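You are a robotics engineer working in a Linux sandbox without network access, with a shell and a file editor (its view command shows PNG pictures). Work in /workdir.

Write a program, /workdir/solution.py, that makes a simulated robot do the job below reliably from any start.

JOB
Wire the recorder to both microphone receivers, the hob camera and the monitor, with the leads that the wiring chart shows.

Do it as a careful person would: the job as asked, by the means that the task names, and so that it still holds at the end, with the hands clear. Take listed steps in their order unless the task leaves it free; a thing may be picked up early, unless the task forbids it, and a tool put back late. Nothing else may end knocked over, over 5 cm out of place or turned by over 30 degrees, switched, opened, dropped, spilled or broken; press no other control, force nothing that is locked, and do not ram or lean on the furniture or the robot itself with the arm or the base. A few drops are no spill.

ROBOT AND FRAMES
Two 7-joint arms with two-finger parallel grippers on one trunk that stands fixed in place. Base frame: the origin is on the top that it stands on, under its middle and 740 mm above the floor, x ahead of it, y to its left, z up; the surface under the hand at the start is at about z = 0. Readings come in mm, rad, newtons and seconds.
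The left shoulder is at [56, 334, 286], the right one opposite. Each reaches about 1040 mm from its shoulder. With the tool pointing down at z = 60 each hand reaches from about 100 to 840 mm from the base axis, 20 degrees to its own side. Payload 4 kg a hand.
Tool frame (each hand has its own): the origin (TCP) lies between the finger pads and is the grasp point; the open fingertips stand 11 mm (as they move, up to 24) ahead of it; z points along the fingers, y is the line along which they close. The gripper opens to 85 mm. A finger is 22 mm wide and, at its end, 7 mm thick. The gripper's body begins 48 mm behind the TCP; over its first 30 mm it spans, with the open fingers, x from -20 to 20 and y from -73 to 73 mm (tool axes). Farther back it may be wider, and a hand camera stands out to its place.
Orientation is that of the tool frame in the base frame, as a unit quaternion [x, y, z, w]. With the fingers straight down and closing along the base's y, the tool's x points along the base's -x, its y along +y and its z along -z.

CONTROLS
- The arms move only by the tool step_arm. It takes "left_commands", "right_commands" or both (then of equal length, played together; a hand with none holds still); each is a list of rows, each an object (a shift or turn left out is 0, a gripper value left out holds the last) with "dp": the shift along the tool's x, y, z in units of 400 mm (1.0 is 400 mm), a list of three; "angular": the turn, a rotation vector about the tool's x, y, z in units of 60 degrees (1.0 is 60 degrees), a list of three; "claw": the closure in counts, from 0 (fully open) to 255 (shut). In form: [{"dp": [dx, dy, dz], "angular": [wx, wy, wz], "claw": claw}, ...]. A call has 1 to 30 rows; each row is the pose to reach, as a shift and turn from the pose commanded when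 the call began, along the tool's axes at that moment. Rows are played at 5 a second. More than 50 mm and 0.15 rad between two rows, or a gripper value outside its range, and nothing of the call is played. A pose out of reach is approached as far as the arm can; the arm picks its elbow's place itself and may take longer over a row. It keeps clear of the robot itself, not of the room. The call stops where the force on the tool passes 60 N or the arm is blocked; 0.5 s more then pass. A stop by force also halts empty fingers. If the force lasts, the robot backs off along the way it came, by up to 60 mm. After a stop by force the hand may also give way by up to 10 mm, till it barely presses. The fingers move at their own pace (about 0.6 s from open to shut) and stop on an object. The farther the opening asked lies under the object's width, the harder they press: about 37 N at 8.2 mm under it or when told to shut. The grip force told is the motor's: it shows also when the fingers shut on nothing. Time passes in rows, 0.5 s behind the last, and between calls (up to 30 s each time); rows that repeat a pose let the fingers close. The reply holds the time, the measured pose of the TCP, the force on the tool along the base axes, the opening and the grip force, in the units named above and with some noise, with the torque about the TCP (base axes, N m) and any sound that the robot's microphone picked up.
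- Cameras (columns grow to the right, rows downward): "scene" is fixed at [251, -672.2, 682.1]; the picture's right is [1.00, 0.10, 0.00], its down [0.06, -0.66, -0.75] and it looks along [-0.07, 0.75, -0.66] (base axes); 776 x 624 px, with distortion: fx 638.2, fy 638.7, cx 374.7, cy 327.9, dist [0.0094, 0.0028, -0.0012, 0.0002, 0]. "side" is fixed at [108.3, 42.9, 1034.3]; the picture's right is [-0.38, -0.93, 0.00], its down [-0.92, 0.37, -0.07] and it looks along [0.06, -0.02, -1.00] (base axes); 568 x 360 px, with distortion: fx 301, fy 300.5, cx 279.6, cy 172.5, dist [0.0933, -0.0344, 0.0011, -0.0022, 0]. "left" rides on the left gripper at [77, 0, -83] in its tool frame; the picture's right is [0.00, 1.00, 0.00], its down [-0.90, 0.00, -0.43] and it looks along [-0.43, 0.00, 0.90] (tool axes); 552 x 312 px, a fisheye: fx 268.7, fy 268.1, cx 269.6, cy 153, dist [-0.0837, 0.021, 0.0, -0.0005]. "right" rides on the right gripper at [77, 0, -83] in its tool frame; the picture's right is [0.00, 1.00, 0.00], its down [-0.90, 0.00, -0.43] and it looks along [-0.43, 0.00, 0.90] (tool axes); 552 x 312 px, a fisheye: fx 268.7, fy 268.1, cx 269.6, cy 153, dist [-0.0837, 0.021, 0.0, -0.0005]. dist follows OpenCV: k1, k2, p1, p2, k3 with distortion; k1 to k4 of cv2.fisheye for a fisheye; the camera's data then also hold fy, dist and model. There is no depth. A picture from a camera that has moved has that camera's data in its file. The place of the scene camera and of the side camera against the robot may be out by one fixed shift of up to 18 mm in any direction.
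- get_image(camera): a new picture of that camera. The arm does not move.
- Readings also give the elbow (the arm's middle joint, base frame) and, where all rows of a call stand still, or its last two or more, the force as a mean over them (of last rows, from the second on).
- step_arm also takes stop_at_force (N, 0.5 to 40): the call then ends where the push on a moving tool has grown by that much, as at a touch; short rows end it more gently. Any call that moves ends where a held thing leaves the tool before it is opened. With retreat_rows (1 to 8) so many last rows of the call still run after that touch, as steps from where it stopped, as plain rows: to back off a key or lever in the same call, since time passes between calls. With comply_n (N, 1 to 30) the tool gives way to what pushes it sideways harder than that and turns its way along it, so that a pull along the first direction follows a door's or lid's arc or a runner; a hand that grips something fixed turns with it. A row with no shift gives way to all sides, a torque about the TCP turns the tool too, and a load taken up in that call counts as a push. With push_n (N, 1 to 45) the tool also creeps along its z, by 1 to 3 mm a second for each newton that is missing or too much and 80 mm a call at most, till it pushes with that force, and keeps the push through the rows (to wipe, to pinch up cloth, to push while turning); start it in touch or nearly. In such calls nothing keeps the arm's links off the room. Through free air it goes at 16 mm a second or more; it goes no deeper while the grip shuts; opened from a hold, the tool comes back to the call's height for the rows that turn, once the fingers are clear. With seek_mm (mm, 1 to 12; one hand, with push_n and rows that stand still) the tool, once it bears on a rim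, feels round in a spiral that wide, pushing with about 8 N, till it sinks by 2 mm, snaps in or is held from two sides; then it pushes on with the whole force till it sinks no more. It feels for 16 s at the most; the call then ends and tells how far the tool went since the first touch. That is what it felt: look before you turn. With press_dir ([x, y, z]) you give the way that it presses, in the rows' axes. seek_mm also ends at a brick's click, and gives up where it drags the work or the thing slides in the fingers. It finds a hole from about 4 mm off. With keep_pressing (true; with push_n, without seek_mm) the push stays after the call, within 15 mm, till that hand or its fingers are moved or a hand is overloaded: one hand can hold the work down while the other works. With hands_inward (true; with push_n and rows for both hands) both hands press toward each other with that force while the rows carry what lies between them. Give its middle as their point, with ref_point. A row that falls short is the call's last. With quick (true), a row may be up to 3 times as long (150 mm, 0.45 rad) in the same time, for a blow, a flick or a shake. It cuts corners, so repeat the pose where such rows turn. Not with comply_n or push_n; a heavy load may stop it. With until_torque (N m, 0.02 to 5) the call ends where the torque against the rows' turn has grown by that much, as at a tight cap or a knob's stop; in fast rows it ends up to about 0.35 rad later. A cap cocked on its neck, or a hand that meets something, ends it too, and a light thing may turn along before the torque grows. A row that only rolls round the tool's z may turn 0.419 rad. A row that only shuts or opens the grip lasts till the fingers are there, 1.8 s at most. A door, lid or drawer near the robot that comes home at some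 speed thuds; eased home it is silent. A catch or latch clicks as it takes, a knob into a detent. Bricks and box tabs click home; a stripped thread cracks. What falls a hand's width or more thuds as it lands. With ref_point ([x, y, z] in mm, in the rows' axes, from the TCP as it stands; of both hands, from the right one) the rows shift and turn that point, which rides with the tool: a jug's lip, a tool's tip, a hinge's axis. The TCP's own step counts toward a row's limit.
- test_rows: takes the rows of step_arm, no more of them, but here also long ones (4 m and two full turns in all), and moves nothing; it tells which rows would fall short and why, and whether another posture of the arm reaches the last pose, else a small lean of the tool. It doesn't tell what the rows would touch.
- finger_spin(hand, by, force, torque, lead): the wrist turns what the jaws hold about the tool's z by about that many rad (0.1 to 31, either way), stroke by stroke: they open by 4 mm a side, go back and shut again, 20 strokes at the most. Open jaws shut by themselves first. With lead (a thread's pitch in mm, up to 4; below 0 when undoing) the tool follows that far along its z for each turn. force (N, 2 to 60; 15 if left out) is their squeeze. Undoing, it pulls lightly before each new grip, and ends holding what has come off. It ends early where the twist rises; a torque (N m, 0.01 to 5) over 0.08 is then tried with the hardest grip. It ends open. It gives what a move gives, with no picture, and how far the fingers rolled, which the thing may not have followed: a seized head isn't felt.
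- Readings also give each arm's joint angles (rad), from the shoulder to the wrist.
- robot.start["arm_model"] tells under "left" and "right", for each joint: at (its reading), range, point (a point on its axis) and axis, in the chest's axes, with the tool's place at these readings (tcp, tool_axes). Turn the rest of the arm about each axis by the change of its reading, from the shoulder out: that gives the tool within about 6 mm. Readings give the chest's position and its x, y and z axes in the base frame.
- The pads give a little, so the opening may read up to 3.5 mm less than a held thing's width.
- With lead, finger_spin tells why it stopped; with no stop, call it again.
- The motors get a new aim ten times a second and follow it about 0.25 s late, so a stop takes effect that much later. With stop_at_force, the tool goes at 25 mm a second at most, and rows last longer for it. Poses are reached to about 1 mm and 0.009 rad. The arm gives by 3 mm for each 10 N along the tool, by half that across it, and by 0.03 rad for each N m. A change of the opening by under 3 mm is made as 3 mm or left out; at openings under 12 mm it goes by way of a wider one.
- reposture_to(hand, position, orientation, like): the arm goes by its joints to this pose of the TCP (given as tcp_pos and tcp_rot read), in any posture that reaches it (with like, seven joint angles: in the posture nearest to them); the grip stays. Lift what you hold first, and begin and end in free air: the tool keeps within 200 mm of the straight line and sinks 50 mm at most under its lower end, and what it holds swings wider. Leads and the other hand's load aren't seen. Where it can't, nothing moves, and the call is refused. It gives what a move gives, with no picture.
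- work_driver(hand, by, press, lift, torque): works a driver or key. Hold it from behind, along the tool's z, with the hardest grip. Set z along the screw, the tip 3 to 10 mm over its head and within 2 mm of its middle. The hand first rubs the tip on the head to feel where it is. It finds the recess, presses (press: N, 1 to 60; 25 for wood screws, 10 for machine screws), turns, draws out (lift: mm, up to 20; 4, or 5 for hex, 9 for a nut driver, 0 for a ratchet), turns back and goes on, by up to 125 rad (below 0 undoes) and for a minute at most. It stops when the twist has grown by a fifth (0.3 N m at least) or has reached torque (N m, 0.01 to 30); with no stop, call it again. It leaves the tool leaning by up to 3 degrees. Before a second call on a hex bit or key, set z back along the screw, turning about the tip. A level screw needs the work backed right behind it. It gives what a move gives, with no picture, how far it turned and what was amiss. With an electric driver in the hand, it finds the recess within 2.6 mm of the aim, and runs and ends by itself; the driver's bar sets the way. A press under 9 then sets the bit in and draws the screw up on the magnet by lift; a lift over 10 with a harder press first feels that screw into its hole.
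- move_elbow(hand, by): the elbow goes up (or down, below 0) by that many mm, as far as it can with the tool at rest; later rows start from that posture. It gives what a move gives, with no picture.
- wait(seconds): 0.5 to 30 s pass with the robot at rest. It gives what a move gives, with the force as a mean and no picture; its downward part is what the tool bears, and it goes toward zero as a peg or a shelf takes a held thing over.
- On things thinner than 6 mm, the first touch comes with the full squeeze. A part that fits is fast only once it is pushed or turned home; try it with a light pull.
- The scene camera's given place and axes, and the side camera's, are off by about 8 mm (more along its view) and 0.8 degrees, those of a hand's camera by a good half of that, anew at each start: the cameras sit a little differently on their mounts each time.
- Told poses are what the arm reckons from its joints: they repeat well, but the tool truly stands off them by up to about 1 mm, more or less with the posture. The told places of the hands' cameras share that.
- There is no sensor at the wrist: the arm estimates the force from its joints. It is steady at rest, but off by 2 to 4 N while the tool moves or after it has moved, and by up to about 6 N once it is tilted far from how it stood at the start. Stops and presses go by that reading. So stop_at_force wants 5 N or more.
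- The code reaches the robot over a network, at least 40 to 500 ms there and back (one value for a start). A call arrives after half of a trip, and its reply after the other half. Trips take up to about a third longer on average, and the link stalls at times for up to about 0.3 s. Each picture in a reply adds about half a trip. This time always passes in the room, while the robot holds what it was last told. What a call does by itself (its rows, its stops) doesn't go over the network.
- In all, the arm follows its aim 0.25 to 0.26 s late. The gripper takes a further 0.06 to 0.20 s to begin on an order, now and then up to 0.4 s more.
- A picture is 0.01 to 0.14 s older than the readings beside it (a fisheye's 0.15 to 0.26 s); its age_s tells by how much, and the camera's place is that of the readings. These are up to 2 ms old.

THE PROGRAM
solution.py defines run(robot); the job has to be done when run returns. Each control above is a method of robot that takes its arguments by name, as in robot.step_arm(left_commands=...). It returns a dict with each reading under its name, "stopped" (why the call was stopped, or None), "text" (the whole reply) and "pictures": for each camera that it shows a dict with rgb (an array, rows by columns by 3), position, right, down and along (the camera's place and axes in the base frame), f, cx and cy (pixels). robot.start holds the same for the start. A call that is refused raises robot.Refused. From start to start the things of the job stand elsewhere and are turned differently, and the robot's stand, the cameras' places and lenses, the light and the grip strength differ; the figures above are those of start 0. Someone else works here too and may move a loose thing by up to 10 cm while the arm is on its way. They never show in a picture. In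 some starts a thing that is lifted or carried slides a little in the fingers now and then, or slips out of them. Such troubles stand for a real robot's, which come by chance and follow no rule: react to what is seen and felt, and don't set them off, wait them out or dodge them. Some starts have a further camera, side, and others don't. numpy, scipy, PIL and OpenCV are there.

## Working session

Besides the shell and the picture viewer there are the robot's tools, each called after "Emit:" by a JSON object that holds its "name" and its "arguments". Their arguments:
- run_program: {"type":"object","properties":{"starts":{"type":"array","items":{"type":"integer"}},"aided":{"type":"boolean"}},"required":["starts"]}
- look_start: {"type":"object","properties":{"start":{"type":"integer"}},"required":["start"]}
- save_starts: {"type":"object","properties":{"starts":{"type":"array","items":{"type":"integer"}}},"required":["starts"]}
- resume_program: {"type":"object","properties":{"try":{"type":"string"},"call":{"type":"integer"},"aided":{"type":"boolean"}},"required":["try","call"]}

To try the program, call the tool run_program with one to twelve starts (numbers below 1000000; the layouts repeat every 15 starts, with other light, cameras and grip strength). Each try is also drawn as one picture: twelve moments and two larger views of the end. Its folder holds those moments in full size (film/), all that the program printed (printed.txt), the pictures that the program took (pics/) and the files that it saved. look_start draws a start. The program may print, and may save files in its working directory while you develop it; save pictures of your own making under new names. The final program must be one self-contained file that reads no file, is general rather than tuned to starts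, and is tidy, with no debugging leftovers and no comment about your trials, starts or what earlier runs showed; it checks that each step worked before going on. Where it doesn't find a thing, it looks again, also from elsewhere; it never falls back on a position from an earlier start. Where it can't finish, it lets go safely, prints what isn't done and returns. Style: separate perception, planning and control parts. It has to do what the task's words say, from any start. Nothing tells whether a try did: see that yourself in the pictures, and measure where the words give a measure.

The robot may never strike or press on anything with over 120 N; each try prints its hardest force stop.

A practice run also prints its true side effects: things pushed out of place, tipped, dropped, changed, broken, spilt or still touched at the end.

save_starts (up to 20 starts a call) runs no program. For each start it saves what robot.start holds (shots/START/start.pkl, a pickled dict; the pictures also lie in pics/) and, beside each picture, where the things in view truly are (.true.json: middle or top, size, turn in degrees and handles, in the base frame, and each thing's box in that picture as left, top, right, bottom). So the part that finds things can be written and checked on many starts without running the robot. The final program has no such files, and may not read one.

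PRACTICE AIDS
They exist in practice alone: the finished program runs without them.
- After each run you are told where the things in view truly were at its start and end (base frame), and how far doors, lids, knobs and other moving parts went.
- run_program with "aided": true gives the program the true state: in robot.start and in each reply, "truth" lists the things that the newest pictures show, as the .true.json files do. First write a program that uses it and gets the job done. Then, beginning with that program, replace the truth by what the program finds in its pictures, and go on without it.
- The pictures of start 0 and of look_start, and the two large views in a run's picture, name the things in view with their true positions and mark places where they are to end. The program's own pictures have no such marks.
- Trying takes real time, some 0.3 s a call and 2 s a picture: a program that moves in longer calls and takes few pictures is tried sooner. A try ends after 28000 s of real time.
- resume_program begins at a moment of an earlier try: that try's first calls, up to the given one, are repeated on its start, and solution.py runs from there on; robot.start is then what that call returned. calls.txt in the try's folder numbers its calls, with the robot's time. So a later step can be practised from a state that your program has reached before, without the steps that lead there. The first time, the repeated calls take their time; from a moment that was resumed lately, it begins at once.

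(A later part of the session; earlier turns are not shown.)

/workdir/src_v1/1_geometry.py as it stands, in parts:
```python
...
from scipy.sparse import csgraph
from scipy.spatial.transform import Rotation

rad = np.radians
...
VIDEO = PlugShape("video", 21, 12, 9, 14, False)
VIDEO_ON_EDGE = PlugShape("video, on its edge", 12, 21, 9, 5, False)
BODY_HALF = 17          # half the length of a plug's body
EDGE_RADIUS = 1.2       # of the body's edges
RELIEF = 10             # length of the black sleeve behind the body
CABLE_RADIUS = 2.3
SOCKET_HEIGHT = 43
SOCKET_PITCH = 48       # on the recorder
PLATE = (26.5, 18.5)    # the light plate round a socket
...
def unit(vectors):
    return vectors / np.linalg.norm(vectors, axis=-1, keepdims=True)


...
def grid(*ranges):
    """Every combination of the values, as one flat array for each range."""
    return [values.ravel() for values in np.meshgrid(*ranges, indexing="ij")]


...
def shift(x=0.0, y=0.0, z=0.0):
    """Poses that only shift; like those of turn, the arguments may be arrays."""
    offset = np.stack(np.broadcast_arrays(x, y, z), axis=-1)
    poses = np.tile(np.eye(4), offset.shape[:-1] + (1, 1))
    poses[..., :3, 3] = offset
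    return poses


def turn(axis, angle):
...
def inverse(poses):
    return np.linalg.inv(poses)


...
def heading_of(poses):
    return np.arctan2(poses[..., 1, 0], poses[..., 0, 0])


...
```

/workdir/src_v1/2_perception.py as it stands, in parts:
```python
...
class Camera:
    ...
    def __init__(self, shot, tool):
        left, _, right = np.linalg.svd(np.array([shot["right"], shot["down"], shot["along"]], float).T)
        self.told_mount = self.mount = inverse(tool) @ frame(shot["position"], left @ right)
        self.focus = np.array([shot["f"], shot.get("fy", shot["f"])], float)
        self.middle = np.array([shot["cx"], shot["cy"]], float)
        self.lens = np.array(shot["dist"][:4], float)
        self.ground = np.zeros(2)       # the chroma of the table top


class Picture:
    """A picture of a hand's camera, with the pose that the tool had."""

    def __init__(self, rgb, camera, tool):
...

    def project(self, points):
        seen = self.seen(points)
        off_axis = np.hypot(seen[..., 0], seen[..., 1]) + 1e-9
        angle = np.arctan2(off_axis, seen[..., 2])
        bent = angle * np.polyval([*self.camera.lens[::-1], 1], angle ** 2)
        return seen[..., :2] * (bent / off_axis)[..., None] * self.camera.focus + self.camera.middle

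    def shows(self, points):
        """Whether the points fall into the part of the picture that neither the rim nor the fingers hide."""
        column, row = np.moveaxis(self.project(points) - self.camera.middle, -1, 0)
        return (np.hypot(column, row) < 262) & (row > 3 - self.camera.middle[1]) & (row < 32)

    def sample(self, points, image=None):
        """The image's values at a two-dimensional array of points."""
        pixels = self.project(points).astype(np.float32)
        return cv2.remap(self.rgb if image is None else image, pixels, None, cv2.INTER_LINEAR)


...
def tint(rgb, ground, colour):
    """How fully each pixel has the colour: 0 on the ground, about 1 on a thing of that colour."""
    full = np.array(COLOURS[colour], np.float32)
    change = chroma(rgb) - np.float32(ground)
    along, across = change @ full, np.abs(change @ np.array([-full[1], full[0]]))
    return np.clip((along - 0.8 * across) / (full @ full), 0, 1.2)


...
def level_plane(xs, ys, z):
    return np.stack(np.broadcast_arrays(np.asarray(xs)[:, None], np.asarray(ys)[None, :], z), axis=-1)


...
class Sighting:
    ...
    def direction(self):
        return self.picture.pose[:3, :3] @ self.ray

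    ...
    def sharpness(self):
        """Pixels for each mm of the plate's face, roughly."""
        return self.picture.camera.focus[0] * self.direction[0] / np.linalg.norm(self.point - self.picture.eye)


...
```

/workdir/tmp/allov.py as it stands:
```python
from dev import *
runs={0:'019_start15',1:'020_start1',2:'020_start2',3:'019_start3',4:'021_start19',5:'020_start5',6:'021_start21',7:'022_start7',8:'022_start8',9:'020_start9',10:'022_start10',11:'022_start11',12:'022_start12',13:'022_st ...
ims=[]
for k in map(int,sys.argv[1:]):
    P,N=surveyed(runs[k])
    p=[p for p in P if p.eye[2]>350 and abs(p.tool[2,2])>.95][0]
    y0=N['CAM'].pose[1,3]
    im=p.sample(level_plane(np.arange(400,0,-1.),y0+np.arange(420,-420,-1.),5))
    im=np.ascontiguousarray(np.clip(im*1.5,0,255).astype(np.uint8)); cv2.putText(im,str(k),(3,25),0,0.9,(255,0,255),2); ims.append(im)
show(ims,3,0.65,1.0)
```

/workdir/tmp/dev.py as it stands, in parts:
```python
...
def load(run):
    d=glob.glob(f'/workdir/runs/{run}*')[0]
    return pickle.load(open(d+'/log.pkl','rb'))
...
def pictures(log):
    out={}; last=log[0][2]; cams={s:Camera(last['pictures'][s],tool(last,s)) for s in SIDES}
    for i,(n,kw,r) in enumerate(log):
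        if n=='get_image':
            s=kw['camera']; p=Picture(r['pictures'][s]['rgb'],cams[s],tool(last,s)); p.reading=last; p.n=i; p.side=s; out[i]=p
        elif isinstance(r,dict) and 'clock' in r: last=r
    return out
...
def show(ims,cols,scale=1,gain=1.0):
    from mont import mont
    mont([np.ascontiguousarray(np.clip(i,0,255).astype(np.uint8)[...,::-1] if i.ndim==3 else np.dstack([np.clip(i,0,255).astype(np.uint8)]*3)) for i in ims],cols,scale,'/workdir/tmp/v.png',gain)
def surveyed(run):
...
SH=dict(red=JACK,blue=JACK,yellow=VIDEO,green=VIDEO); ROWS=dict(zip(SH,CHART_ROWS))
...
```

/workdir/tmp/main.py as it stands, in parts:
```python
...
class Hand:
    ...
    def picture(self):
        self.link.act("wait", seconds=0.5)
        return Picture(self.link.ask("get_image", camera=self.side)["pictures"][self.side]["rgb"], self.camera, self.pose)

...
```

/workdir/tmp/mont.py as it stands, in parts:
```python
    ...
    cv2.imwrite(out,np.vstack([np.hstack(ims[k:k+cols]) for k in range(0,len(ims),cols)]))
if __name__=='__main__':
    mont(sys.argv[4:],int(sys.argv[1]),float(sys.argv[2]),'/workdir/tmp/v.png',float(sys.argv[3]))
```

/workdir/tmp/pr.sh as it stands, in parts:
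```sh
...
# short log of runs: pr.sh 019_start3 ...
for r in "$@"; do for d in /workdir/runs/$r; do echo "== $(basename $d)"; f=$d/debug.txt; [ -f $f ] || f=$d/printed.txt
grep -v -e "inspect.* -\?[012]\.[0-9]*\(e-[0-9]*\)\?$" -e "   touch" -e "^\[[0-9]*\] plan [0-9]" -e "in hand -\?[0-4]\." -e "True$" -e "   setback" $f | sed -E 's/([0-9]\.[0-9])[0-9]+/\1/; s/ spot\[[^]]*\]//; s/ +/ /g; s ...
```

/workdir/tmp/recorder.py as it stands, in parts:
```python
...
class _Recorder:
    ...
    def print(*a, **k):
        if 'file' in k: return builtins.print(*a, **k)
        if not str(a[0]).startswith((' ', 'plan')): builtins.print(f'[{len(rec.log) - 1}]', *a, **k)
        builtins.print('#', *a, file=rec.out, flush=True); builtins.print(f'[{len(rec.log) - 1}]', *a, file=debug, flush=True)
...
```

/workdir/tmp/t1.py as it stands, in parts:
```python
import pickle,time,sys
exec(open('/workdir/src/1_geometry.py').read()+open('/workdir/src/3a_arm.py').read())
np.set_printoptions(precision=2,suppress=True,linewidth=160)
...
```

```bash
cd /workdir/tmp; ls ../runs/*/survey.pkl; for r in 019_start3 020_start5 022_start8 020_start9 022_start11; do ls -la ../runs/$r/log.pkl; head -5 ../runs/$r/printed.txt; done; du -sh ../runs; df -h . | tail -1
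```

```text
../runs/019_start15/survey.pkl
-rw-r--r-- 1 agent agent 33778747 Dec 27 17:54 ../runs/019_start3/log.pkl
[63] plan 1.3 r blue body plug[256.  98.] h-92 spot[256. 102.] hand-92 tilt10 open28 -> MIC 2 h0
[68]   -> 0.6 r blue body plug[254.  96.] h-92 spot[254. 100.] hand-92 tilt10 open28 -> MIC 2 h0
[77]    in hand -0.039987122227842065
[78]    touch [-20.7   0.6  -0.4]
[79]    seek [ 3.6  1.1 -0.8] 1.1 True
-rw-r--r-- 1 agent agent 30105242 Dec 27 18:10 ../runs/020_start5/log.pkl
[79] plan 2.4 l blue body plug[256. 464.] h-115 spot[258. 468.] hand-115 tilt5 open28 -> HOST h-0
[84]   -> 1.8 l blue body plug[253. 463.] h-116 spot[255. 467.] hand-116 tilt5 open28 -> HOST h-0
[93]    in hand 3.0300561689967935
[94]    touch [-10.4  -0.   -0.3]
[95]    push [ 7.1 -0.  -1.9] True
-rw-r--r-- 1 agent agent 31175019 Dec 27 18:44 ../runs/022_start8/log.pkl
[167] The red lead: the close look showed things otherwise.
[382] All four leads are plugged in at both ends.
-rw-r--r-- 1 agent agent 3639603 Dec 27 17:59 ../runs/020_start9/log.pkl
[10] Stopped: no place to park the right arm.
[10] The right arm stays where it is: no place to park the right arm.
[10] Not done: no plug is home in CHEF, MIC 1, HOST, MIC 2, CAMERA, CAM, MONITOR, MON.
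-rw-r--r-- 1 agent agent 32267451 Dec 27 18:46 ../runs/022_start11/log.pkl
[295] No look with the left hand: reposture_to was refused: it found no way there; nothing moved.
[414] All four leads are plugged in at both ends.
1.4G	../runs
/dev/vda        252G  3.0G   79G   4% /
```

```bash
cd /workdir/tmp; sed -i "s/1:'020_start1'/1:'021_start16'/; s/9:'020_start9'/9:'021_start24'/" allov.py; python allov.py 0 1 2 3 5 8 9 10 11
```

```text
(no output)
```

View /workdir/tmp/v.png

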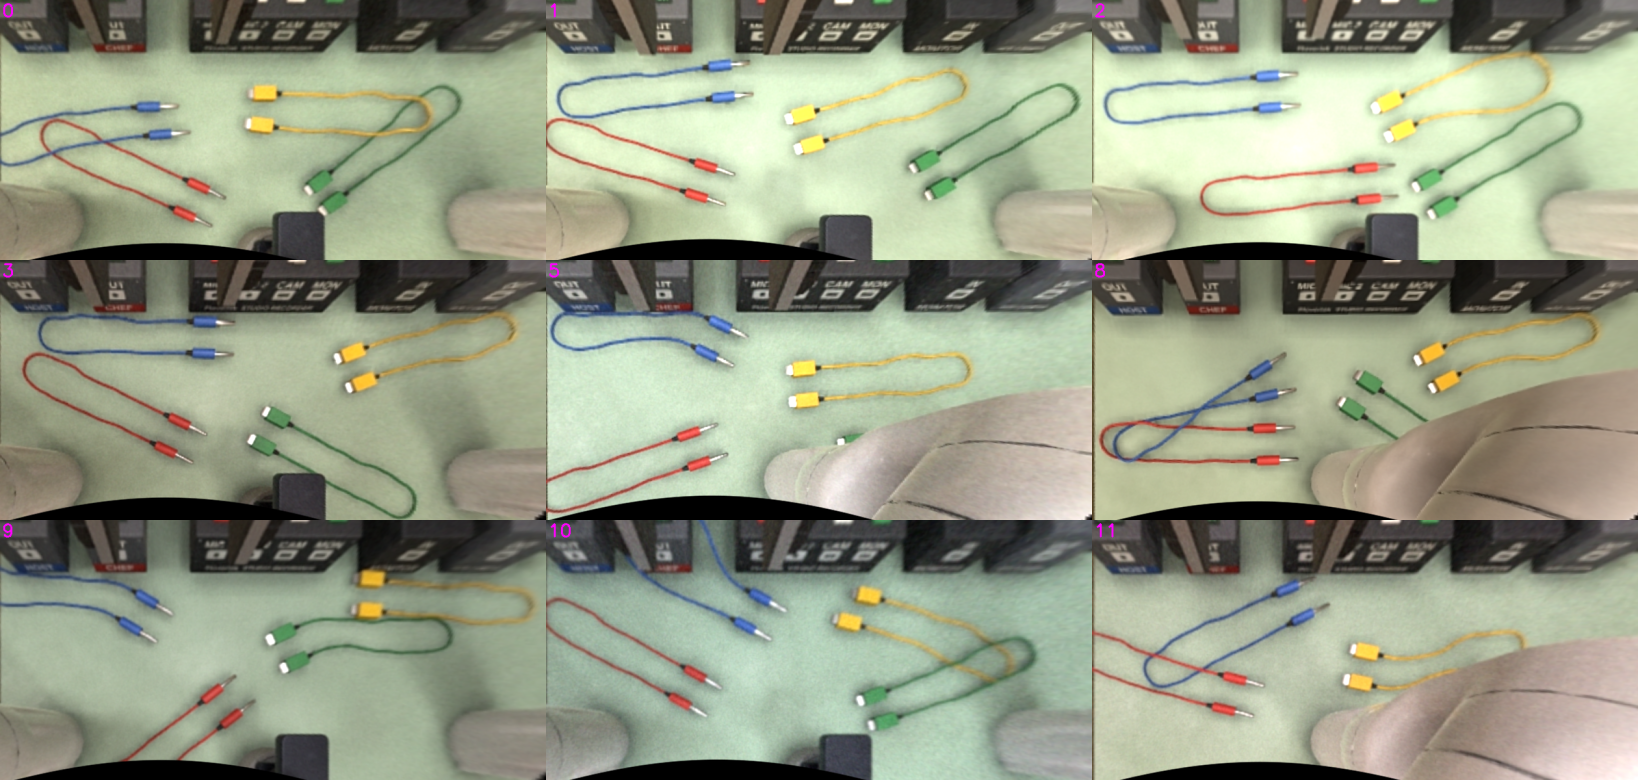

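```bash
cd /workdir; python - <<'EOF'
s=open('src/2_perception.py').read()
s=s.replace('''    def project(self, points):
        seen = self.seen(points)
        off_axis = np.hypot(seen[..., 0], seen[..., 1]) + 1e-9
        angle = np.arctan2(off_axis, seen[..., 2])
        bent = angle * np.polyval([*self.camera.lens[::-1], 1], angle ** 2)
        return seen[..., :2] * (bent / off_axis)[..., None] * self.camera.focus + self.camera.middle
''','''    def project(self, points):
        seen = self.seen(points)
        off_axis = np.hypot(seen[..., 0], seen[..., 1]) + 1e-9
        bent = self.camera.bend(np.arctan2(off_axis, seen[..., 2]))
        return seen[..., :2] * (bent / off_axis)[..., None] * self.camera.focus + self.camera.middle

    def rays(self, pixels):
        """The directions in which the pixels look."""
        outward = (pixels - self.camera.middle) / self.camera.focus + 1e-9
        angles = np.linspace(0, 1.4, 200)
        angle = np.interp(np.linalg.norm(outward, axis=1), self.camera.bend(angles), angles)[:, None]
        return np.hstack([np.sin(angle) * unit(outward), np.cos(angle)]) @ self.pose[:3, :3].T

    def distance(self, point):
        return np.linalg.norm(point - self.eye, axis=-1)
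''')
s=s.replace('''        self.ground = np.zeros(2)       # the chroma of the table top
''','''        self.ground = np.zeros(2)       # the chroma of the table top

    def bend(self, angle):
        """How far from the picture's middle a ray at this angle falls, in focal lengths."""
        return angle * np.polyval([*self.lens[::-1], 1], angle ** 2)
''')
s=s.replace("self.direction[0] / np.linalg.norm(self.point - self.picture.eye)","self.direction[0] / self.picture.distance(self.point)")
open('src/2_perception.py','w').write(s)
s=open('src/1_geometry.py').read()
s=s.replace("from scipy.spatial.transform import Rotation","from scipy.spatial import KDTree\nfrom scipy.spatial.transform import Rotation")
s=s.replace("CABLE_RADIUS = 2.3\n","CABLE_RADIUS = 2.3\nCABLE_LENGTH = 450      # from sleeve to sleeve\n")
open('src/1_geometry.py','w').write(s)
EOF
cat > src/2b_plugs.py <<'EOF'

# ======================================================================================
# Perception: plugs and cables
# ======================================================================================

CABLE_STEP = 5
LYING = 13              # a cable that is no higher than this counts as lying on the table
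CLOSE_LOOK = 270        # from within this distance a picture settles what lies at a place
WORST_FIT = 0.25


@dataclass(eq=False)
class Plug:
    """A plug that lies on the table, with points along its cable from the sleeve on, or that sits in a socket."""
    colour: str
    shape: PlugShape
    pose: np.ndarray
    doubt: float = 0.0
    cable: np.ndarray = None
    socket: str = None

    @property
    def place(self):
        return self.pose[:2, 3]

    @property
    def tail(self):
        return place(self.pose, [[-BODY_HALF - RELIEF, 0, 0]])[0]

    def is_at(self, other, within=13):
        return self.colour == other.colour and np.linalg.norm(self.place - other.place) < within


def ring(x, half_width, half_height, corners):
    """The corners of a cross-section of a plug: four for a box, more for a round part."""
    angles = (np.arange(corners) + 0.5) * 2 * np.pi / corners
    across = np.column_stack([half_width * np.cos(angles), half_height * np.sin(angles)]) / np.cos(np.pi / corners)
    return np.column_stack([np.full(corners, x), across])


def body_core(shape):
    """The corners of a plug's body with its rounded edges taken off."""
    halves = np.array([shape.width, shape.height]) / 2 - EDGE_RADIUS
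    return np.vstack([ring(end * (BODY_HALF - EDGE_RADIUS), *halves, 16 if shape.round else 4) for end in (-1, 1)])


SLEEVE = np.vstack([ring(-BODY_HALF, 4.5, 4.5, 8), ring(-BODY_HALF - RELIEF - 8, 3.5, 3.5, 8)])


def depth_inside(picture, points, pixels):
    """How many pixels inside the outline round the points each of the pixels lies."""
    corners = picture.project(points)
    hull = corners[cv2.convexHull(np.float32(corners), returnPoints=False)[:, 0]]
    inward = unit((np.roll(hull, -1, axis=0) - hull) @ np.array([[0, 1], [-1, 0]]))
    return (pixels @ inward.T - (hull * inward).sum(axis=1)).min(axis=1)


def pixels_round(picture, shape, pose, margin):
    """The pixels of a plug's body and of a rim round it, margin mm wide, and the pixels per mm there."""
    scale = picture.camera.focus[0] / picture.distance(pose[:3, 3])
    column, row = np.round(picture.project(pose[:3, 3])).astype(int)
    reach = int(scale * (BODY_HALF + 8 + margin)) + 2
    rows, columns = picture.rgb.shape[:2]
    pixels = np.column_stack(grid(np.arange(max(column - reach, 0), min(column + reach, columns)),
                                  np.arange(max(row - reach, 0), min(row + reach, rows))))
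    depth = depth_inside(picture, place(pose, body_core(shape)), pixels)
    return pixels[depth > -(margin + EDGE_RADIUS) * scale - 1], scale


def painted(picture, image, plugs, value, margin):
    """A copy of the image with the plugs' bodies painted over."""
    image = image.copy()
    for plug in plugs:
        columns, rows = pixels_round(picture, plug.shape, plug.pose, margin)[0].T
        image[rows, columns] = value
    return image


def fit_body(picture, strength, shape, pose):
    """Fits a lying plug's body to an image of its colour, in which hidden pixels are NaN.

    Gives the pose and how much of the colour's contrast stays unexplained. Colour outside
    the body counts less than colour that is missing in it, as it may be a cable's.
    """
    core = body_core(shape)
    pixels, scale = pixels_round(picture, shape, pose, 4.5)
    seen = strength[pixels[:, 1], pixels[:, 0]]
    usable = (depth_inside(picture, place(pose, SLEEVE), pixels) < -1) & ~np.isnan(seen)
    if usable.sum() < max(40, 0.35 * len(pixels)):
        return pose, np.inf
    pixels, seen = pixels[usable], np.minimum(seen[usable] / max(np.percentile(seen[usable], 85), 0.5), 1)

    def moved(values):
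        return pose @ shift(values[0], values[1]) @ turn("z", values[2] / BODY_HALF)

    def misfit(values):
        depth = depth_inside(picture, place(moved(values), core), pixels) + EDGE_RADIUS * scale
        missing = 0.5 + 0.5 * np.tanh((depth + values[3]) / 1.3) - seen
        return np.r_[np.maximum(missing, 0.7 * missing), 0.02 * values[:3], 2 * (values[3] + 0.1)]

    result = optimize.least_squares(misfit, np.zeros(4), max_nfev=15, ftol=1e-3)
    return moved(result.x), np.sqrt(np.mean(result.fun[:-4] ** 2))


def tail_evidence(picture, strength, pose):
    """How much the back of the pose looks like a plug's back: a black sleeve, then coloured cable."""
    sleeve = place(pose, level_plane(-BODY_HALF - np.arange(4, 9), (-1, 0, 1), 1))
    ground = place(pose, level_plane(np.arange(-20, 21, 5), (-18, 18), -5))
    darkness = 1 - picture.sample(sleeve).mean() / np.percentile(picture.sample(ground).mean(axis=2), 75)
    fan = place(pose @ shift(-BODY_HALF - RELIEF) @ turn("z", rad(np.arange(-40, 41, 8))),
                [(-distance, 0, -1) for distance in range(3, 16, 2)])
    return darkness + np.nan_to_num(picture.sample(fan, strength), nan=0.3).mean(axis=1).max()


def fit_lying_plug(picture, strength, guess):
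    """Refines a guess at a plug and tells its tip from its back; gives None where it is no plug."""
    ways = [guess.pose, guess.pose @ turn("z", np.pi)]
    evidence = [tail_evidence(picture, strength, way) for way in ways]
    pose = ways[int(np.argmax(evidence))]
    for _ in range(2):
        pose, unexplained = fit_body(picture, strength, guess.shape, pose)
    if unexplained > WORST_FIT or tail_evidence(picture, strength, pose) < 0.5:
        return None
    return Plug(guess.colour, guess.shape, pose, unexplained * picture.distance(pose[:3, 3]))


def footprint_probes(shape):
    """Points inside a plug's footprint and round it, with what its colour counts at each."""
    spread, ends = np.linspace(-1, 1, 5), np.array([-1, 1])
    along, across = spread * (BODY_HALF - 2), spread * (shape.width / 2 - 2)
    inside = np.column_stack(grid(along, across))
    rim = np.vstack([np.column_stack(grid(along, ends * (shape.width / 2 + 2.5))),
                     np.column_stack(grid(ends * (BODY_HALF + 3), across))])
    return np.vstack([inside, rim]), np.r_[np.full(len(inside), 1 / len(inside)), np.full(len(rim), -0.8 / len(rim))]


def find_along(picture, colour, shape, pose, offsets):
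    """Which of the offsets a plug lies ahead of the pose on its own axis, or None where the picture shows none there.

    Seen from behind and above, its colour begins at the black sleeve and ends at the body's front edge.
    """
    strength = np.minimum(tint(picture.rgb, picture.camera.ground, colour) / 0.6, 1)
    top, poses = shape.height / 2, pose @ shift(offsets)

    def share(xs, ys, z):
        return picture.sample(place(poses, level_plane(xs, ys, z).reshape(-1, 3)), strength).mean(axis=1)

    body = share(np.arange(0.5 - BODY_HALF, BODY_HALF), np.array([-0.3, 0, 0.3]) * shape.width, top - 0.5)
    front = share(BODY_HALF - np.arange(0.5, 5), (-2, 0, 2), top) - share(BODY_HALF + np.arange(0.5, 5), (-2, 0, 2), top)
    back = share(np.arange(0.5, 5) - BODY_HALF, (-1, 0, 1), 4.5) - share(-BODY_HALF - np.arange(0.5, 5), (-1, 0, 1), 4.5)
    best = np.argmax(2 * body + front + back)
    return offsets[best] if body[best] > 0.6 and front[best] + back[best] > 0.4 else None


class Ground:
    """A grid over the table in front of the devices."""
    CELL = 1.5

    def __init__(self, sockets):
        self.sockets = sockets
        places = np.array([socket.pose[:2, 3] for socket in sockets.values()])
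        self.front = places[:, 0].min()
        self.xs = np.arange(-60, self.front + 60, self.CELL)
        self.ys = np.arange(places[:, 1].min() - 230, places[:, 1].max() + 230, self.CELL)
        self.open_cells = self.is_open(self.plane(0))

    def plane(self, height):
        return level_plane(self.xs, self.ys, height)

    def is_open(self, points):
        """Whether the points are on the grid and in no device."""
        x, y = points[..., 0], points[..., 1]
        free = (self.xs[0] <= x) & (x <= self.xs[-1]) & (self.ys[0] <= y) & (y <= self.ys[-1])
        for socket in self.sockets.values():
            behind, beside, _ = np.moveaxis(place(inverse(socket.pose), points), -1, 0)
            free &= (behind < -1.5) | (np.abs(beside) > 44)
        return free


class Look:
    """One picture of the table, sorted into the plugs that it shows and the pixels of each lead's cable."""
    HEADINGS = rad(np.arange(0, 180, 10))
    UNKNOWN = 0.3       # what a hidden pixel counts for a cable

    def __init__(self, picture, ground, shapes, inserted):
        self.picture = picture
        self.ground = ground
        self.searched = ndimage.binary_erosion(self.shows(ground.plane(6)), iterations=8) & ground.open_cells
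        tints = {colour: tint(picture.rgb, picture.camera.ground, colour) for colour in shapes}
        strongest = np.max(list(tints.values()), axis=0)
        self.strengths, self.plugs = {}, []
        for colour, own in tints.items():
            covered = ndimage.binary_dilation(strongest > np.maximum(own, 0.4))
            self.strengths[colour] = painted(picture, np.where(covered, np.nan, own), inserted, np.nan, 1.5)
            self.plugs += self._find_plugs(colour, shapes[colour])
        bare = {colour: painted(picture, image, self.plugs, np.nan, 1.5) for colour, image in self.strengths.items()}
        self.cables = {colour: np.nan_to_num(image, nan=self.UNKNOWN) for colour, image in bare.items()}
        self.strands = {colour: self._cable_rays(np.nan_to_num(image)) for colour, image in bare.items()}

    def shows(self, points):
        return self.picture.shows(points) & (self.picture.distance(points) < 1.7 * self.picture.eye[2])

    def refutes(self, plug):
        """Whether this is a close look that shows no plug's colour where the plug is said to lie."""
        body = place(plug.pose, level_plane(np.arange(-12, 13, 4), (-3, 0, 3), 0))
        if self.picture.distance(plug.pose[:3, 3]) > CLOSE_LOOK or not self.picture.shows(body).all():
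            return False
        return np.nan_to_num(self.picture.sample(body, self.strengths[plug.colour]), nan=1).mean() < 0.35

    def _guess(self, strength, colour, shape):
        """The place and heading at which the shape's footprint matches the colour best, with its score."""
        fullness = np.nan_to_num(np.minimum(strength / 0.65, 1), nan=0.4)
        half = 0.3 * shape.height if shape.round else shape.height / 2 - 1.5
        footprint = self.ground.open_cells * np.minimum(
            *(self.picture.sample(self.ground.plane(shape.height / 2 + way * half), fullness) for way in (-1, 1)))
        cells = np.argwhere((cv2.blur(footprint, (7, 7)) > 0.55) & self.searched)[:8000]
        if not len(cells):
            return 0, None
        probes, weights = footprint_probes(shape)
        turned = probes @ turn("z", -self.HEADINGS)[:, :2, :2] / self.ground.CELL
        spots = np.float32(cells[:, None] + turned.reshape(-1, 2))[..., ::-1].copy()
        scores = cv2.remap(footprint, spots, None, cv2.INTER_LINEAR).reshape(len(cells), -1, len(probes)) @ weights
        cell, heading = np.unravel_index(np.argmax(scores), scores.shape)
        x, y = self.ground.xs[cells[cell, 0]], self.ground.ys[cells[cell, 1]]
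        return scores.max(), Plug(colour, shape, shift(x, y, shape.height / 2) @ turn("z", self.HEADINGS[heading]))

    def _find_plugs(self, colour, kind):
        """Guesses at the plugs one by one, and then fits each with the others out of account."""
        strength, guesses = self.strengths[colour], []
        for _ in range(3):
            rest = painted(self.picture, strength, guesses, 0, -0.5)
            score, guess = self._guess(rest, colour, kind)
            if kind is VIDEO:
                on_edge = self._guess(rest, colour, VIDEO_ON_EDGE)
                score, guess = on_edge if on_edge[0] > score + 0.05 else (score, guess)
            if score < 0.55:
                break
            guesses.append(guess)
        fits = [fit_lying_plug(self.picture, painted(self.picture, strength, set(guesses) - {guess}, np.nan, 0), guess)
                for guess in guesses]
        return [plug for plug in fits if plug]

    def _cable_rays(self, strength):
        """The rays through the middle lines of thin stripes of the colour."""
        radius = CABLE_RADIUS * self.picture.camera.focus[0] / self.picture.eye[2]
        stripes = ndimage.gaussian_filter(strength, 0.55 * radius) - ndimage.gaussian_filter(strength, 2 * radius)
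        middle = (stripes > 0.12) & (stripes > 0.88 * ndimage.maximum_filter(stripes, 3)) & (strength > 0.25)
        rays = self.picture.rays(np.argwhere(middle)[:, ::-1])
        rays = rays[rays[:, 2] < -0.45]
        return rays[self.picture.shows(self.picture.eye + rays)][:20000]


class Table:
    """What is known of the leads: the plugs in sockets, and from the looks since the last move the loose plugs and cables."""
    HEIGHTS = np.arange(2.5, 64, 3)

    def __init__(self, sockets, shapes):
        """shapes tells the kind of plug for each colour."""
        self.sockets = sockets
        self.shapes = shapes
        self.ground = Ground(sockets)
        self.inserted = {}
        self.last_seen = {}     # for each colour, where along the row of devices
        self.forget()

    def forget(self):
        self.looks, self.plugs = [], []
        self.cables = {colour: np.empty((0, 3)) for colour in self.shapes}

    def loose(self, colour):
        return [plug for plug in self.plugs if plug.colour == colour]

    def baseline(self, plug):
        """How far apart along the row of devices the looks were that found the plug."""
        return np.ptp([look.picture.eye[1] for look in self.looks if any(map(plug.is_at, look.plugs))])

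    def inspect(self, picture, name, colour):
        """Notes the plug that the picture shows in a socket; gives how far it stands out, or None without one."""
        shape = self.sockets[name].shape
        home = self.sockets[name].pose @ shift(-BODY_HALF)
        ahead = find_along(picture, colour, shape, home, np.arange(-shape.tip_length - 4, 6, 0.5))
        self.inserted.pop(name, None)
        if ahead is None or not -shape.tip_length - 2 < ahead < 5:
            return None
        self.inserted[name] = Plug(colour, shape, home @ shift(min(ahead, 0)), socket=name)
        return -ahead

    def add(self, picture):
        """Takes in a further picture of the table, and gives the loose plugs that it shows."""
        self.looks.append(Look(picture, self.ground, self.shapes, self.inserted.values()))
        self.plugs = []
        for plug in sorted((plug for look in self.looks for plug in look.plugs), key=lambda plug: plug.doubt):
            if len(self.loose(plug.colour)) < 2 and not any(map(plug.is_at, self.plugs)) \
                    and not any(look.refutes(plug) for look in self.looks):
                self.plugs.append(plug)
        self.cables = {colour: np.vstack([self._locate_cable(look, colour) for look in self.looks]) for colour in self.shapes}
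        for plug in self.plugs:
            plug.cable = self._trace(plug)
            self.last_seen[plug.colour] = np.mean([other.place[1] for other in self.loose(plug.colour)])
        return self.looks[-1].plugs

    def _locate_cable(self, look, colour):
        """Puts a point on each ray, at the height where the other looks show the cable too; in doubt, on the table."""
        eye, rays = look.picture.eye, look.strands[colour]
        points = eye + rays[:, None] * ((self.HEIGHTS - eye[2]) / rays[:, 2:])[..., None]
        others = [other for other in self.looks if np.linalg.norm(other.picture.eye - eye) > 50]
        support = np.zeros(points.shape[:2])
        for other in others if len(rays) else []:
            seen = np.minimum(other.picture.sample(points, other.cables[colour]), 0.7)
            support += np.where(other.picture.shows(points), seen, Look.UNKNOWN) / len(others)
        prior = 0.15 * (self.HEIGHTS == self.HEIGHTS[0]) - 0.0015 * self.HEIGHTS
        points = points[np.arange(len(rays)), np.argmax(support + prior, axis=1)]
        return points[self.ground.is_open(points)]

    def _trace(self, plug):
        """Follows a plug's cable over the table, across short gaps, for as long as it is seen to lie there."""
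        cable = self.cables[plug.colour]
        lying = KDTree(cable[cable[:, 2] < LYING, :2])
        points, heading, unseen = [plug.tail[:2]], heading_of(plug.pose) + np.pi, 0
        bends = rad(np.arange(-36, 37, 4))
        while len(points) * CABLE_STEP < 300 and unseen < 3:
            ways = np.column_stack([np.cos(heading + bends), np.sin(heading + bends)])
            off = np.minimum(lying.query(points[-1] + ways[:, None] * np.arange(3, 13, 1.5)[:, None])[0], 5).mean(axis=1)
            best = np.argmin(off + 0.8 * np.abs(bends))
            unseen = unseen + 1 if off[best] > 3.5 else 0
            heading += bends[best]
            points.append(points[-1] + CABLE_STEP * ways[best])
        return np.array(points[:len(points) - unseen])

    def cable_points(self, without=None):
        """Points of all cables, leaving out the traced one of a loose plug."""
        cables = dict(self.cables)
        if without is not None and without.cable is not None:
            own = cables[without.colour]
            traced = KDTree(np.vstack([without.place, (without.place + without.cable[0]) / 2, without.cable]))
            cables[without.colour] = own[(traced.query(own[:, :2])[0] > 6.5) | (own[:, 2] > LYING + 6)]
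        return np.vstack(list(cables.values()))
EOF
cat > tmp/t20.py <<'EOF'
# t20.py run n,n,n [n,n ...] : table from groups of pictures, overlay on the last of each
from dev import *
run=sys.argv[1]; P,N=surveyed(run); P={p.n:p for p in P}
COL={n:c for c,ns in ROWS.items() for n in ns}
def seated_at(n):
    import re as R
    d=glob.glob(f'/workdir/runs/{run}*')[0]; S={}
    for l in open(d+'/debug.txt'):
        m=R.match(r'\[(\d+)\]\s+inspect (.*) (\S+)$',l)
        if m and int(m[1])<=n:
            if m[3]=='None': S.pop(m[2],None)
            else: S[m[2]]=Plug(COL[m[2]],N[m[2]].shape,N[m[2]].pose@shift(-BODY_HALF),socket=m[2])
    return S
def overlay(T,p,k=2.5,box=None):
    im=np.clip(cv2.resize(p.rgb,None,fx=k,fy=k,interpolation=cv2.INTER_CUBIC)*1.4,0,255).astype(np.uint8)
    px=lambda X:np.int32(np.round((p.project(X)+.5)*k-.5))
    pts=T.cable_points()
    for (u,v),z in zip(px(pts),pts[:,2]):
        cv2.circle(im,(int(u),int(v)),1,(255,255,255) if z<8 else (0,255,255) if z<20 else (255,0,255) if z<46 else (0,0,0),-1)
    for g in T.plugs:
        w,h=g.shape.width/2,g.shape.height/2*(not g.shape.round)
        cv2.polylines(im,[px(place(g.pose,[(17,w,h),(-17,w,h),(-17,-w,h),(17,-w,h),(30,0,h)]))],True,(0,0,0),1)
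        cv2.polylines(im,[px(np.c_[g.cable,np.full(len(g.cable),2.5)])],False,(255,128,0),1)
    cv2.putText(im,str(p.n),(int(90*k),int(190*k)),0,0.7,(255,0,255),2)
    return im[:int(195*k),int(85*k):int(455*k)]
if __name__=='__main__':
    ims=[]
    for grp in sys.argv[2:]:
        ns=[min(P,key=lambda k:abs(k-int(a))) for a in grp.split(',')]
        T=Table(N,SH); T.inserted=seated_at(ns[0]); t=time.time()
        for n in ns:
            f=T.add(P[n]); print(n,[(g.colour[0],g.shape.width,*g.place.round(1).tolist(),round(np.degrees(heading_of(g.pose))),round(g.doubt/P[n].distance(g.pose[:3,3]),2)) for g in f])
        print('  t',round(time.time()-t,1),len(T.cable_points()))
        ims.append(overlay(T,P[ns[-1]],2.2))
    show(ims,2,1,1)
EOF
cd tmp; for r in 021_start21 022_start13 022_start14 021_start19; do echo $r; grep -e '->' ../runs/$r/debug.txt | grep -v plan | cut -c1-75 | sed -E 's/ +/ /g' | head -30; done
```

```text
021_start21
022_start13
[66] -> 0.3 r blue body plug[254. 108.] h-86 spot[254. 112.] hand-86 tilt
[89] -> 1.6 r blue body plug[198. 26.] h-54 spot[196. 29.] hand-54 tilt
[114] -> 1.1 r red body plug[113. 105.] h-113 spot[114. 108.] hand-113 ti
[139] -> 1.3 r red body plug[ 80. 138.] h-109 spot[ 81. 141.] hand-109 ti
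[166] -> 0.4 l yellow body plug[215. -47.] h106 spot[216. -51.] hand106 t
[188] -> 5.8 l yellow cable plug[285. -20.] h60 spot[255. -54.] hand41 ti
[204] -> 1.0 l yellow body plug[267. -53.] h38 spot[264. -55.] hand38 til
[229] -> NONE
[239] -> NONE
[249] -> NONE
[262] -> 1.7 l green body plug[164. -25.] h106 spot[164. -25.] hand-74 ti
[282] -> 4.8 l green body plug[130. -58.] h97 spot[130. -61.] hand97 tilt
[292] -> 5.5 l green body plug[129. -58.] h97 spot[129. -55.] hand97 tilt
[316] -> 0.9 l green body plug[163. 22.] h108 spot[164. 18.] hand108 ti
[358] -> NONE
[364] -> 6.6 l yellow cable plug[289. -32.] h71 spot[ 250. -106.] hand51 
[383] -> 0.5 l yellow body plug[225. -77.] h59 spot[223. -80.] hand59 til
[414] -> 1.5 l yellow body plug[254. -32.] h31 spot[252. -33.] hand16 til
[433] -> NONE
[441] -> 3.8 l yellow body plug[240. -10.] h16 spot[242. -8.] hand31 til
[463] -> 1.2 l yellow body plug[197. -9.] h33 spot[197. -9.] hand33 til
[483] -> 6.3 l yellow body plug[253. -9.] h12 spot[250. -10.] hand-3 til
[502] -> 2.0 l yellow body plug[216. -8.] h14 spot[218. -7.] hand14 til
[519] -> NONE
[547] -> 5.8 l yellow body plug[195. -12.] h25 spot[192. -14.] hand-155 t
022_start14
[68] -> 0.5 r blue body plug[247. -18.] h-110 spot[248. -14.] hand-110 ti
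[90] -> NONE
[97] -> NONE
[104] -> 8.5 r blue cable plug[293. -34.] h-103 spot[254. 43.] hand6 til
[121] -> 9.2 r blue cable plug[293. -33.] h-104 spot[200. 64.] hand-16 t
[138] -> 12.0 r blue cable plug[292. -32.] h-97 spot[200. 188.] hand-8 ti
[154] -> 6.9 r blue cable plug[284. -22.] h-50 spot[243. 17.] hand-7 til
[170] -> 1.8 r blue body plug[273. -62.] h-27 spot[269. -60.] hand-27 til
[206] -> 6.8 r red cable plug[254. 102.] h-94 spot[257. 165.] hand-94 til
[258] -> NONE
[299] -> NONE
[343] -> NONE
[388] -> NONE
[468] -> NONE
[509] -> NONE
[552] -> NONE
[595] -> NONE
[604] -> 1.6 r yellow body plug[ 244. -124.] h81 spot[ 244. -128.] hand81
[627] -> 6.3 r yellow cable plug[ 312. -125.] h8 spot[ 249. -134.] hand6 
[651] -> 0.9 l yellow body plug[ 273. -107.] h5 spot[ 269. -107.] hand5 t
[677] -> 1.3 l green body plug[150. -36.] h68 spot[148. -39.] hand68 tilt
[708] -> 0.2 l green body plug[ 264. -187.] h3 spot[ 261. -187.] hand3 ti
[732] -> 6.0 l green cable plug[104. -19.] h69 spot[ 81. -82.] hand75 til
[751] -> 1.0 l green body plug[164. -39.] h66 spot[161. -47.] hand66 tilt
[831] -> NONE
[874] -> NONE
[918] -> NONE
[962] -> NONE
[1002] -> NONE
[1046] -> 6.7 r red body plug[206. 186.] h63 spot[205. 185.] hand-117 til
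021_start19grep: ../runs/021_start21/debug.txt: No such file or directory
grep: ../runs/021_start19/debug.txt: No such file or directory
```

```bash
cd /workdir/tmp; sed -i "s#for l in open(d+'/debug.txt'):#for l in open(d+'/debug.txt' if os.path.exists(d+'/debug.txt') else d+'/printed.txt'):#" t20.py; python - <<'EOF'
from dev import *
for r in ('022_start13','021_start21'):
    P=pictures(load(r)); print(r,' '.join(f"{n}{'o' if p.eye[2]>350 else ''}" for n,p in P.items()))
EOF
python t20.py 022_start13 182,188 224,229 275,282 409,414
```

```text
022_start13 10 16 21 24 29 33 43 46 51 56o 59o 62o 66 75 82 85o 89 98 105 109o 114 123 130 133o 139 148 155 158o 166 175 182 185o 188 201o 204 213 220 224o 229 234o 239 244o 249 254o 262 275o 282 287o 292 301 308 311o 316 325 332 335 339 345 349 353o 358 361o 364 379o 383 392 411o 414 423 430o 433 437o 441 451 459o 463 472 479o 483 492 499o 502 516o 519 523 527 533 537 540o 547 556 566 570o 573o 577 581 587
021_start21 10 20 26 32 38 44 52 60 63 66 78o 81o 84o 90 99 107 111o 117 126 137 144o 150 159 167 171o 177 183o 187 201o 207 216 223 227o 234 243 254 262o 266o 274 279o 283o 290 300o 304o 311 316o 320o 324o 328o 336 360o 370 379 387 391o 398o 404o 408o 412o 417o 423o 427o 434o 440o 444o 448o 453o 459o 463 469 476 482 487o 495 503o 506 514o 517 525o 528 536o 539 547o 550 558o 561 569o 573o 577 585o 588 596o 599 608o 612 622 633 636o 644 653 660 663 668 678 684o 691 701o 704 712o 715 723o 727 736o 746 755o 759 768o 771 779o 782 790o 797 810o 813 822 827 838
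182 [('y', 21, 284.7, -20.5, 51, np.float64(0.2))]
188 [('y', 21, 285.6, -19.7, 49, np.float64(0.06)), ('g', 21, 164.6, -22.9, 106, np.float64(0.08)), ('g', 21, 118.1, -36.7, 106, np.float64(0.06))]
  t 0.8 1479
224 [('g', 21, 144.6, -83.8, 87, np.float64(0.07)), ('g', 21, 165.5, -24.8, 107, np.float64(0.09))]
229 [('g', 21, 143.6, -81.6, 86, np.float64(0.06)), ('g', 21, 164.6, -23.0, 107, np.float64(0.1))]
  t 0.8 2069
275 [('y', 21, 288.6, 13.1, 33, np.float64(0.06)), ('g', 21, 150.3, -20.8, 114, np.float64(0.05)), ('g', 21, 130.0, -60.8, 98, np.float64(0.06))]
282 [('g', 21, 129.6, -58.8, 97, np.float64(0.06)), ('g', 21, 150.1, -18.3, 114, np.float64(0.05))]
  t 0.7 2434
411 [('y', 21, 254.4, -32.1, 30, np.float64(0.07)), ('g', 12, 235.9, -147.6, 133, np.float64(0.1)), ('g', 12, 330.4, -232.5, -36, np.float64(0.18))]
414 [('y', 21, 254.0, -31.8, 31, np.float64(0.08))]
  t 0.7 3535
```

View /workdir/tmp/v.png

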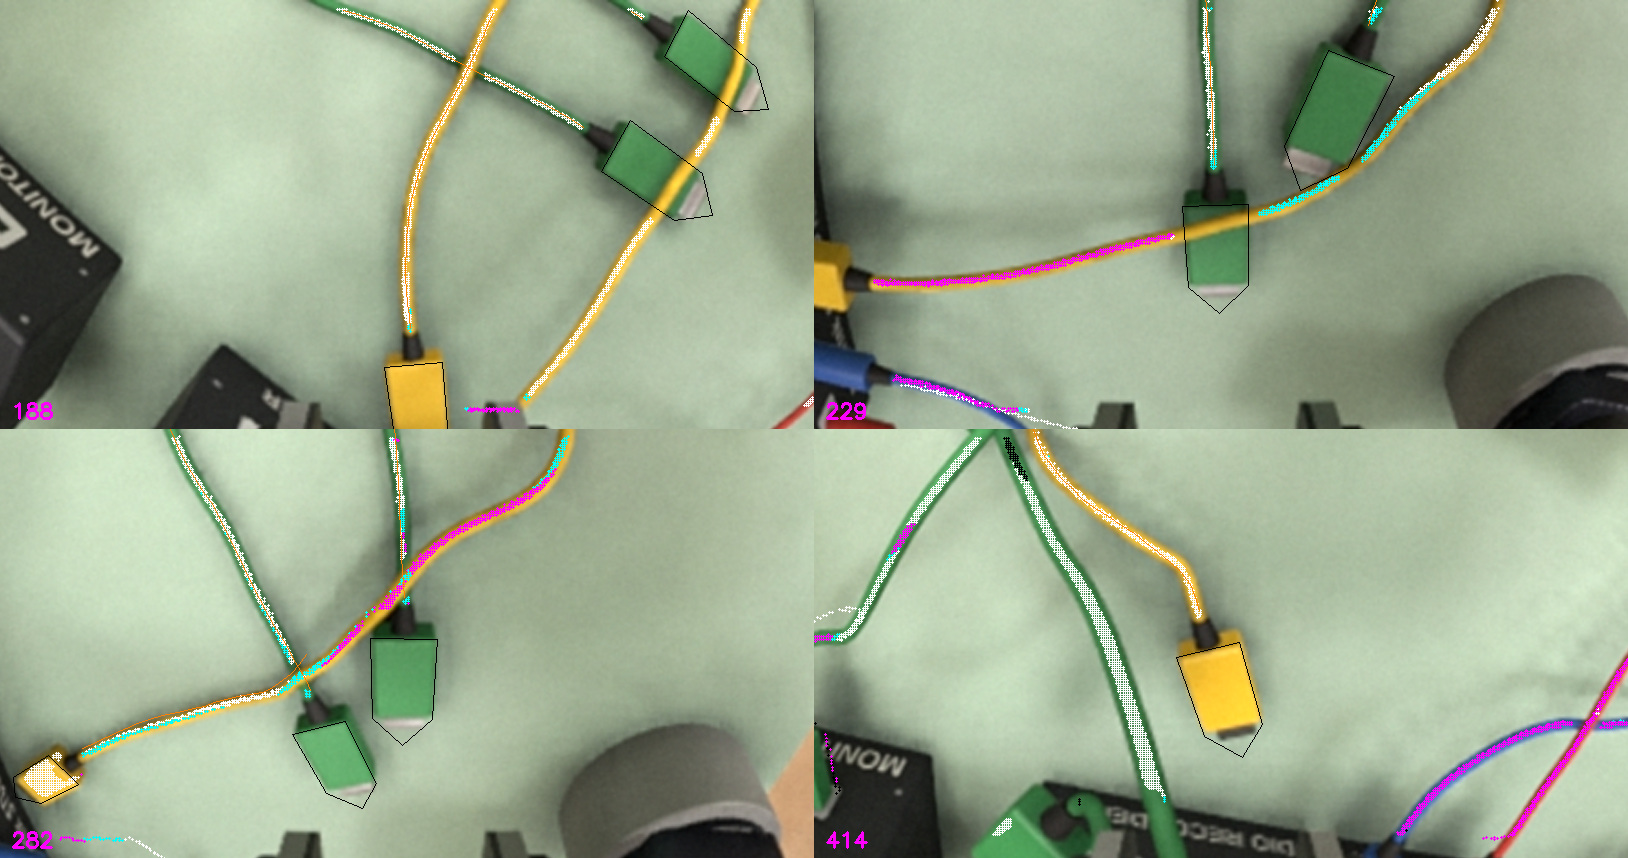

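```bash
cd /workdir; python - <<'EOF'
s=open('src/2b_plugs.py').read()
s=s.replace('''        bare = {colour: painted(picture, image, self.plugs, np.nan, 1.5) for colour, image in self.strengths.items()}
        self.cables = {colour: np.nan_to_num(image, nan=self.UNKNOWN) for colour, image in bare.items()}
        self.strands = {colour: self._cable_rays(np.nan_to_num(image)) for colour, image in bare.items()}
''','')
s=s.replace('''    UNKNOWN = 0.3       # what a hidden pixel counts for a cable
''','')
s=s.replace('"""One picture of the table, sorted into the plugs that it shows and the pixels of each lead\'s cable."""','"""One picture of the table, with an image of each colour (NaN where that is hidden) and the plugs that it shows."""')
s=s.replace('''    def _cable_rays(self, strength):
        """The rays through the middle lines of thin stripes of the colour."""
''','''    def cable_rays(self, strength):
        """The rays through the middle lines of thin stripes in an image of a colour."""
''')
s=s.replace('''        self.cables = {colour: np.vstack([self._locate_cable(look, colour) for look in self.looks]) for colour in self.shapes}
''','''        for colour in self.shapes:
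            images = {look: painted(look.picture, look.strengths[colour], self.loose(colour), np.nan, 2) for look in self.looks}
            self.cables[colour] = np.vstack([self._locate_cable(look, images) for look in self.looks])
''')
s=s.replace('''    def _locate_cable(self, look, colour):
        """Puts a point on each ray, at the height where the other looks show the cable too; in doubt, on the table."""
        eye, rays = look.picture.eye, look.strands[colour]
''','''    def _locate_cable(self, look, images):
        """Puts the cable of one look at the heights where the other looks show it too; in doubt, on the table."""
        eye, rays = look.picture.eye, look.cable_rays(np.nan_to_num(images[look]))
''')
s=s.replace('''            seen = np.minimum(other.picture.sample(points, other.cables[colour]), 0.7)
            support += np.where(other.picture.shows(points), seen, Look.UNKNOWN) / len(others)
''','''            seen = np.where(other.picture.shows(points), other.picture.sample(points, images[other]), np.nan)
            support += np.nan_to_num(np.minimum(seen, 0.7), nan=self.UNSEEN) / len(others)
''')
s=s.replace('''    HEIGHTS = np.arange(2.5, 64, 3)
''','''    HEIGHTS = np.arange(2.5, 64, 3)
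    UNSEEN = 0.3        # how much it speaks for a cable that a look can't see its place
''')
s=s.replace('''    def add(self, picture):''','''    def add(self, picture):''')
open('src/2b_plugs.py','w').write(s)
EOF
cd tmp; sed -i 's/round(g.doubt\/P\[n\].distance(g.pose\[:3,3\]),2)/float(round(g.doubt\/P[n].distance(g.pose[:3,3]),2))/' t20.py; python t20.py 021_start21 391,398 404,408,412,417,423 608,612 279,283,290 487,495 723,727
```

```text
391 [('y', 12, 138.4, 124.1, 30, 0.07), ('g', 21, 125.0, 208.0, 111, 0.11), ('g', 21, 104.1, 194.9, 101, 0.08)]
398 [('y', 12, 137.0, 123.4, 31, 0.07), ('g', 21, 125.7, 206.9, 114, 0.1), ('g', 21, 104.3, 193.0, 100, 0.1)]
  t 0.9 1732
404 [('y', 12, 138.3, 126.2, 31, 0.07)]
408 [('y', 12, 139.0, 125.0, 31, 0.07), ('g', 21, 125.2, 208.8, 111, 0.09), ('g', 21, 104.0, 195.5, 102, 0.08)]
412 [('y', 12, 137.0, 123.9, 31, 0.06), ('g', 21, 124.1, 208.3, 113, 0.2)]
417 []
423 []
  t 1.9 3369
608 [('y', 12, 217.1, 15.6, 12, 0.06), ('g', 21, 104.1, 195.2, 101, 0.08), ('g', 21, 133.4, 199.7, 121, 0.09)]
612 [('g', 21, 134.1, 199.8, 121, 0.1), ('g', 21, 104.4, 195.5, 101, 0.09)]
  t 0.9 1386
279 [('g', 21, 121.1, 180.3, 101, 0.08), ('g', 21, 167.9, 188.9, 99, 0.09)]
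283 [('g', 21, 169.3, 185.3, 100, 0.11)]
290 [('y', 21, 297.5, 277.1, 82, 0.08)]
  t 1.0 3353
487 [('y', 12, 137.5, 125.0, 30, 0.07), ('g', 21, 124.6, 208.9, 112, 0.09), ('g', 21, 103.6, 195.8, 103, 0.09)]
495 [('y', 12, 139.5, 125.1, 31, 0.07), ('g', 21, 125.4, 209.6, 113, 0.07), ('g', 21, 104.6, 196.6, 102, 0.09)]
  t 0.8 2290
723 [('y', 12, 176.1, 79.0, 55, 0.08)]
727 [('y', 12, 175.2, 80.5, 54, 0.06)]
  t 0.6 1992
```

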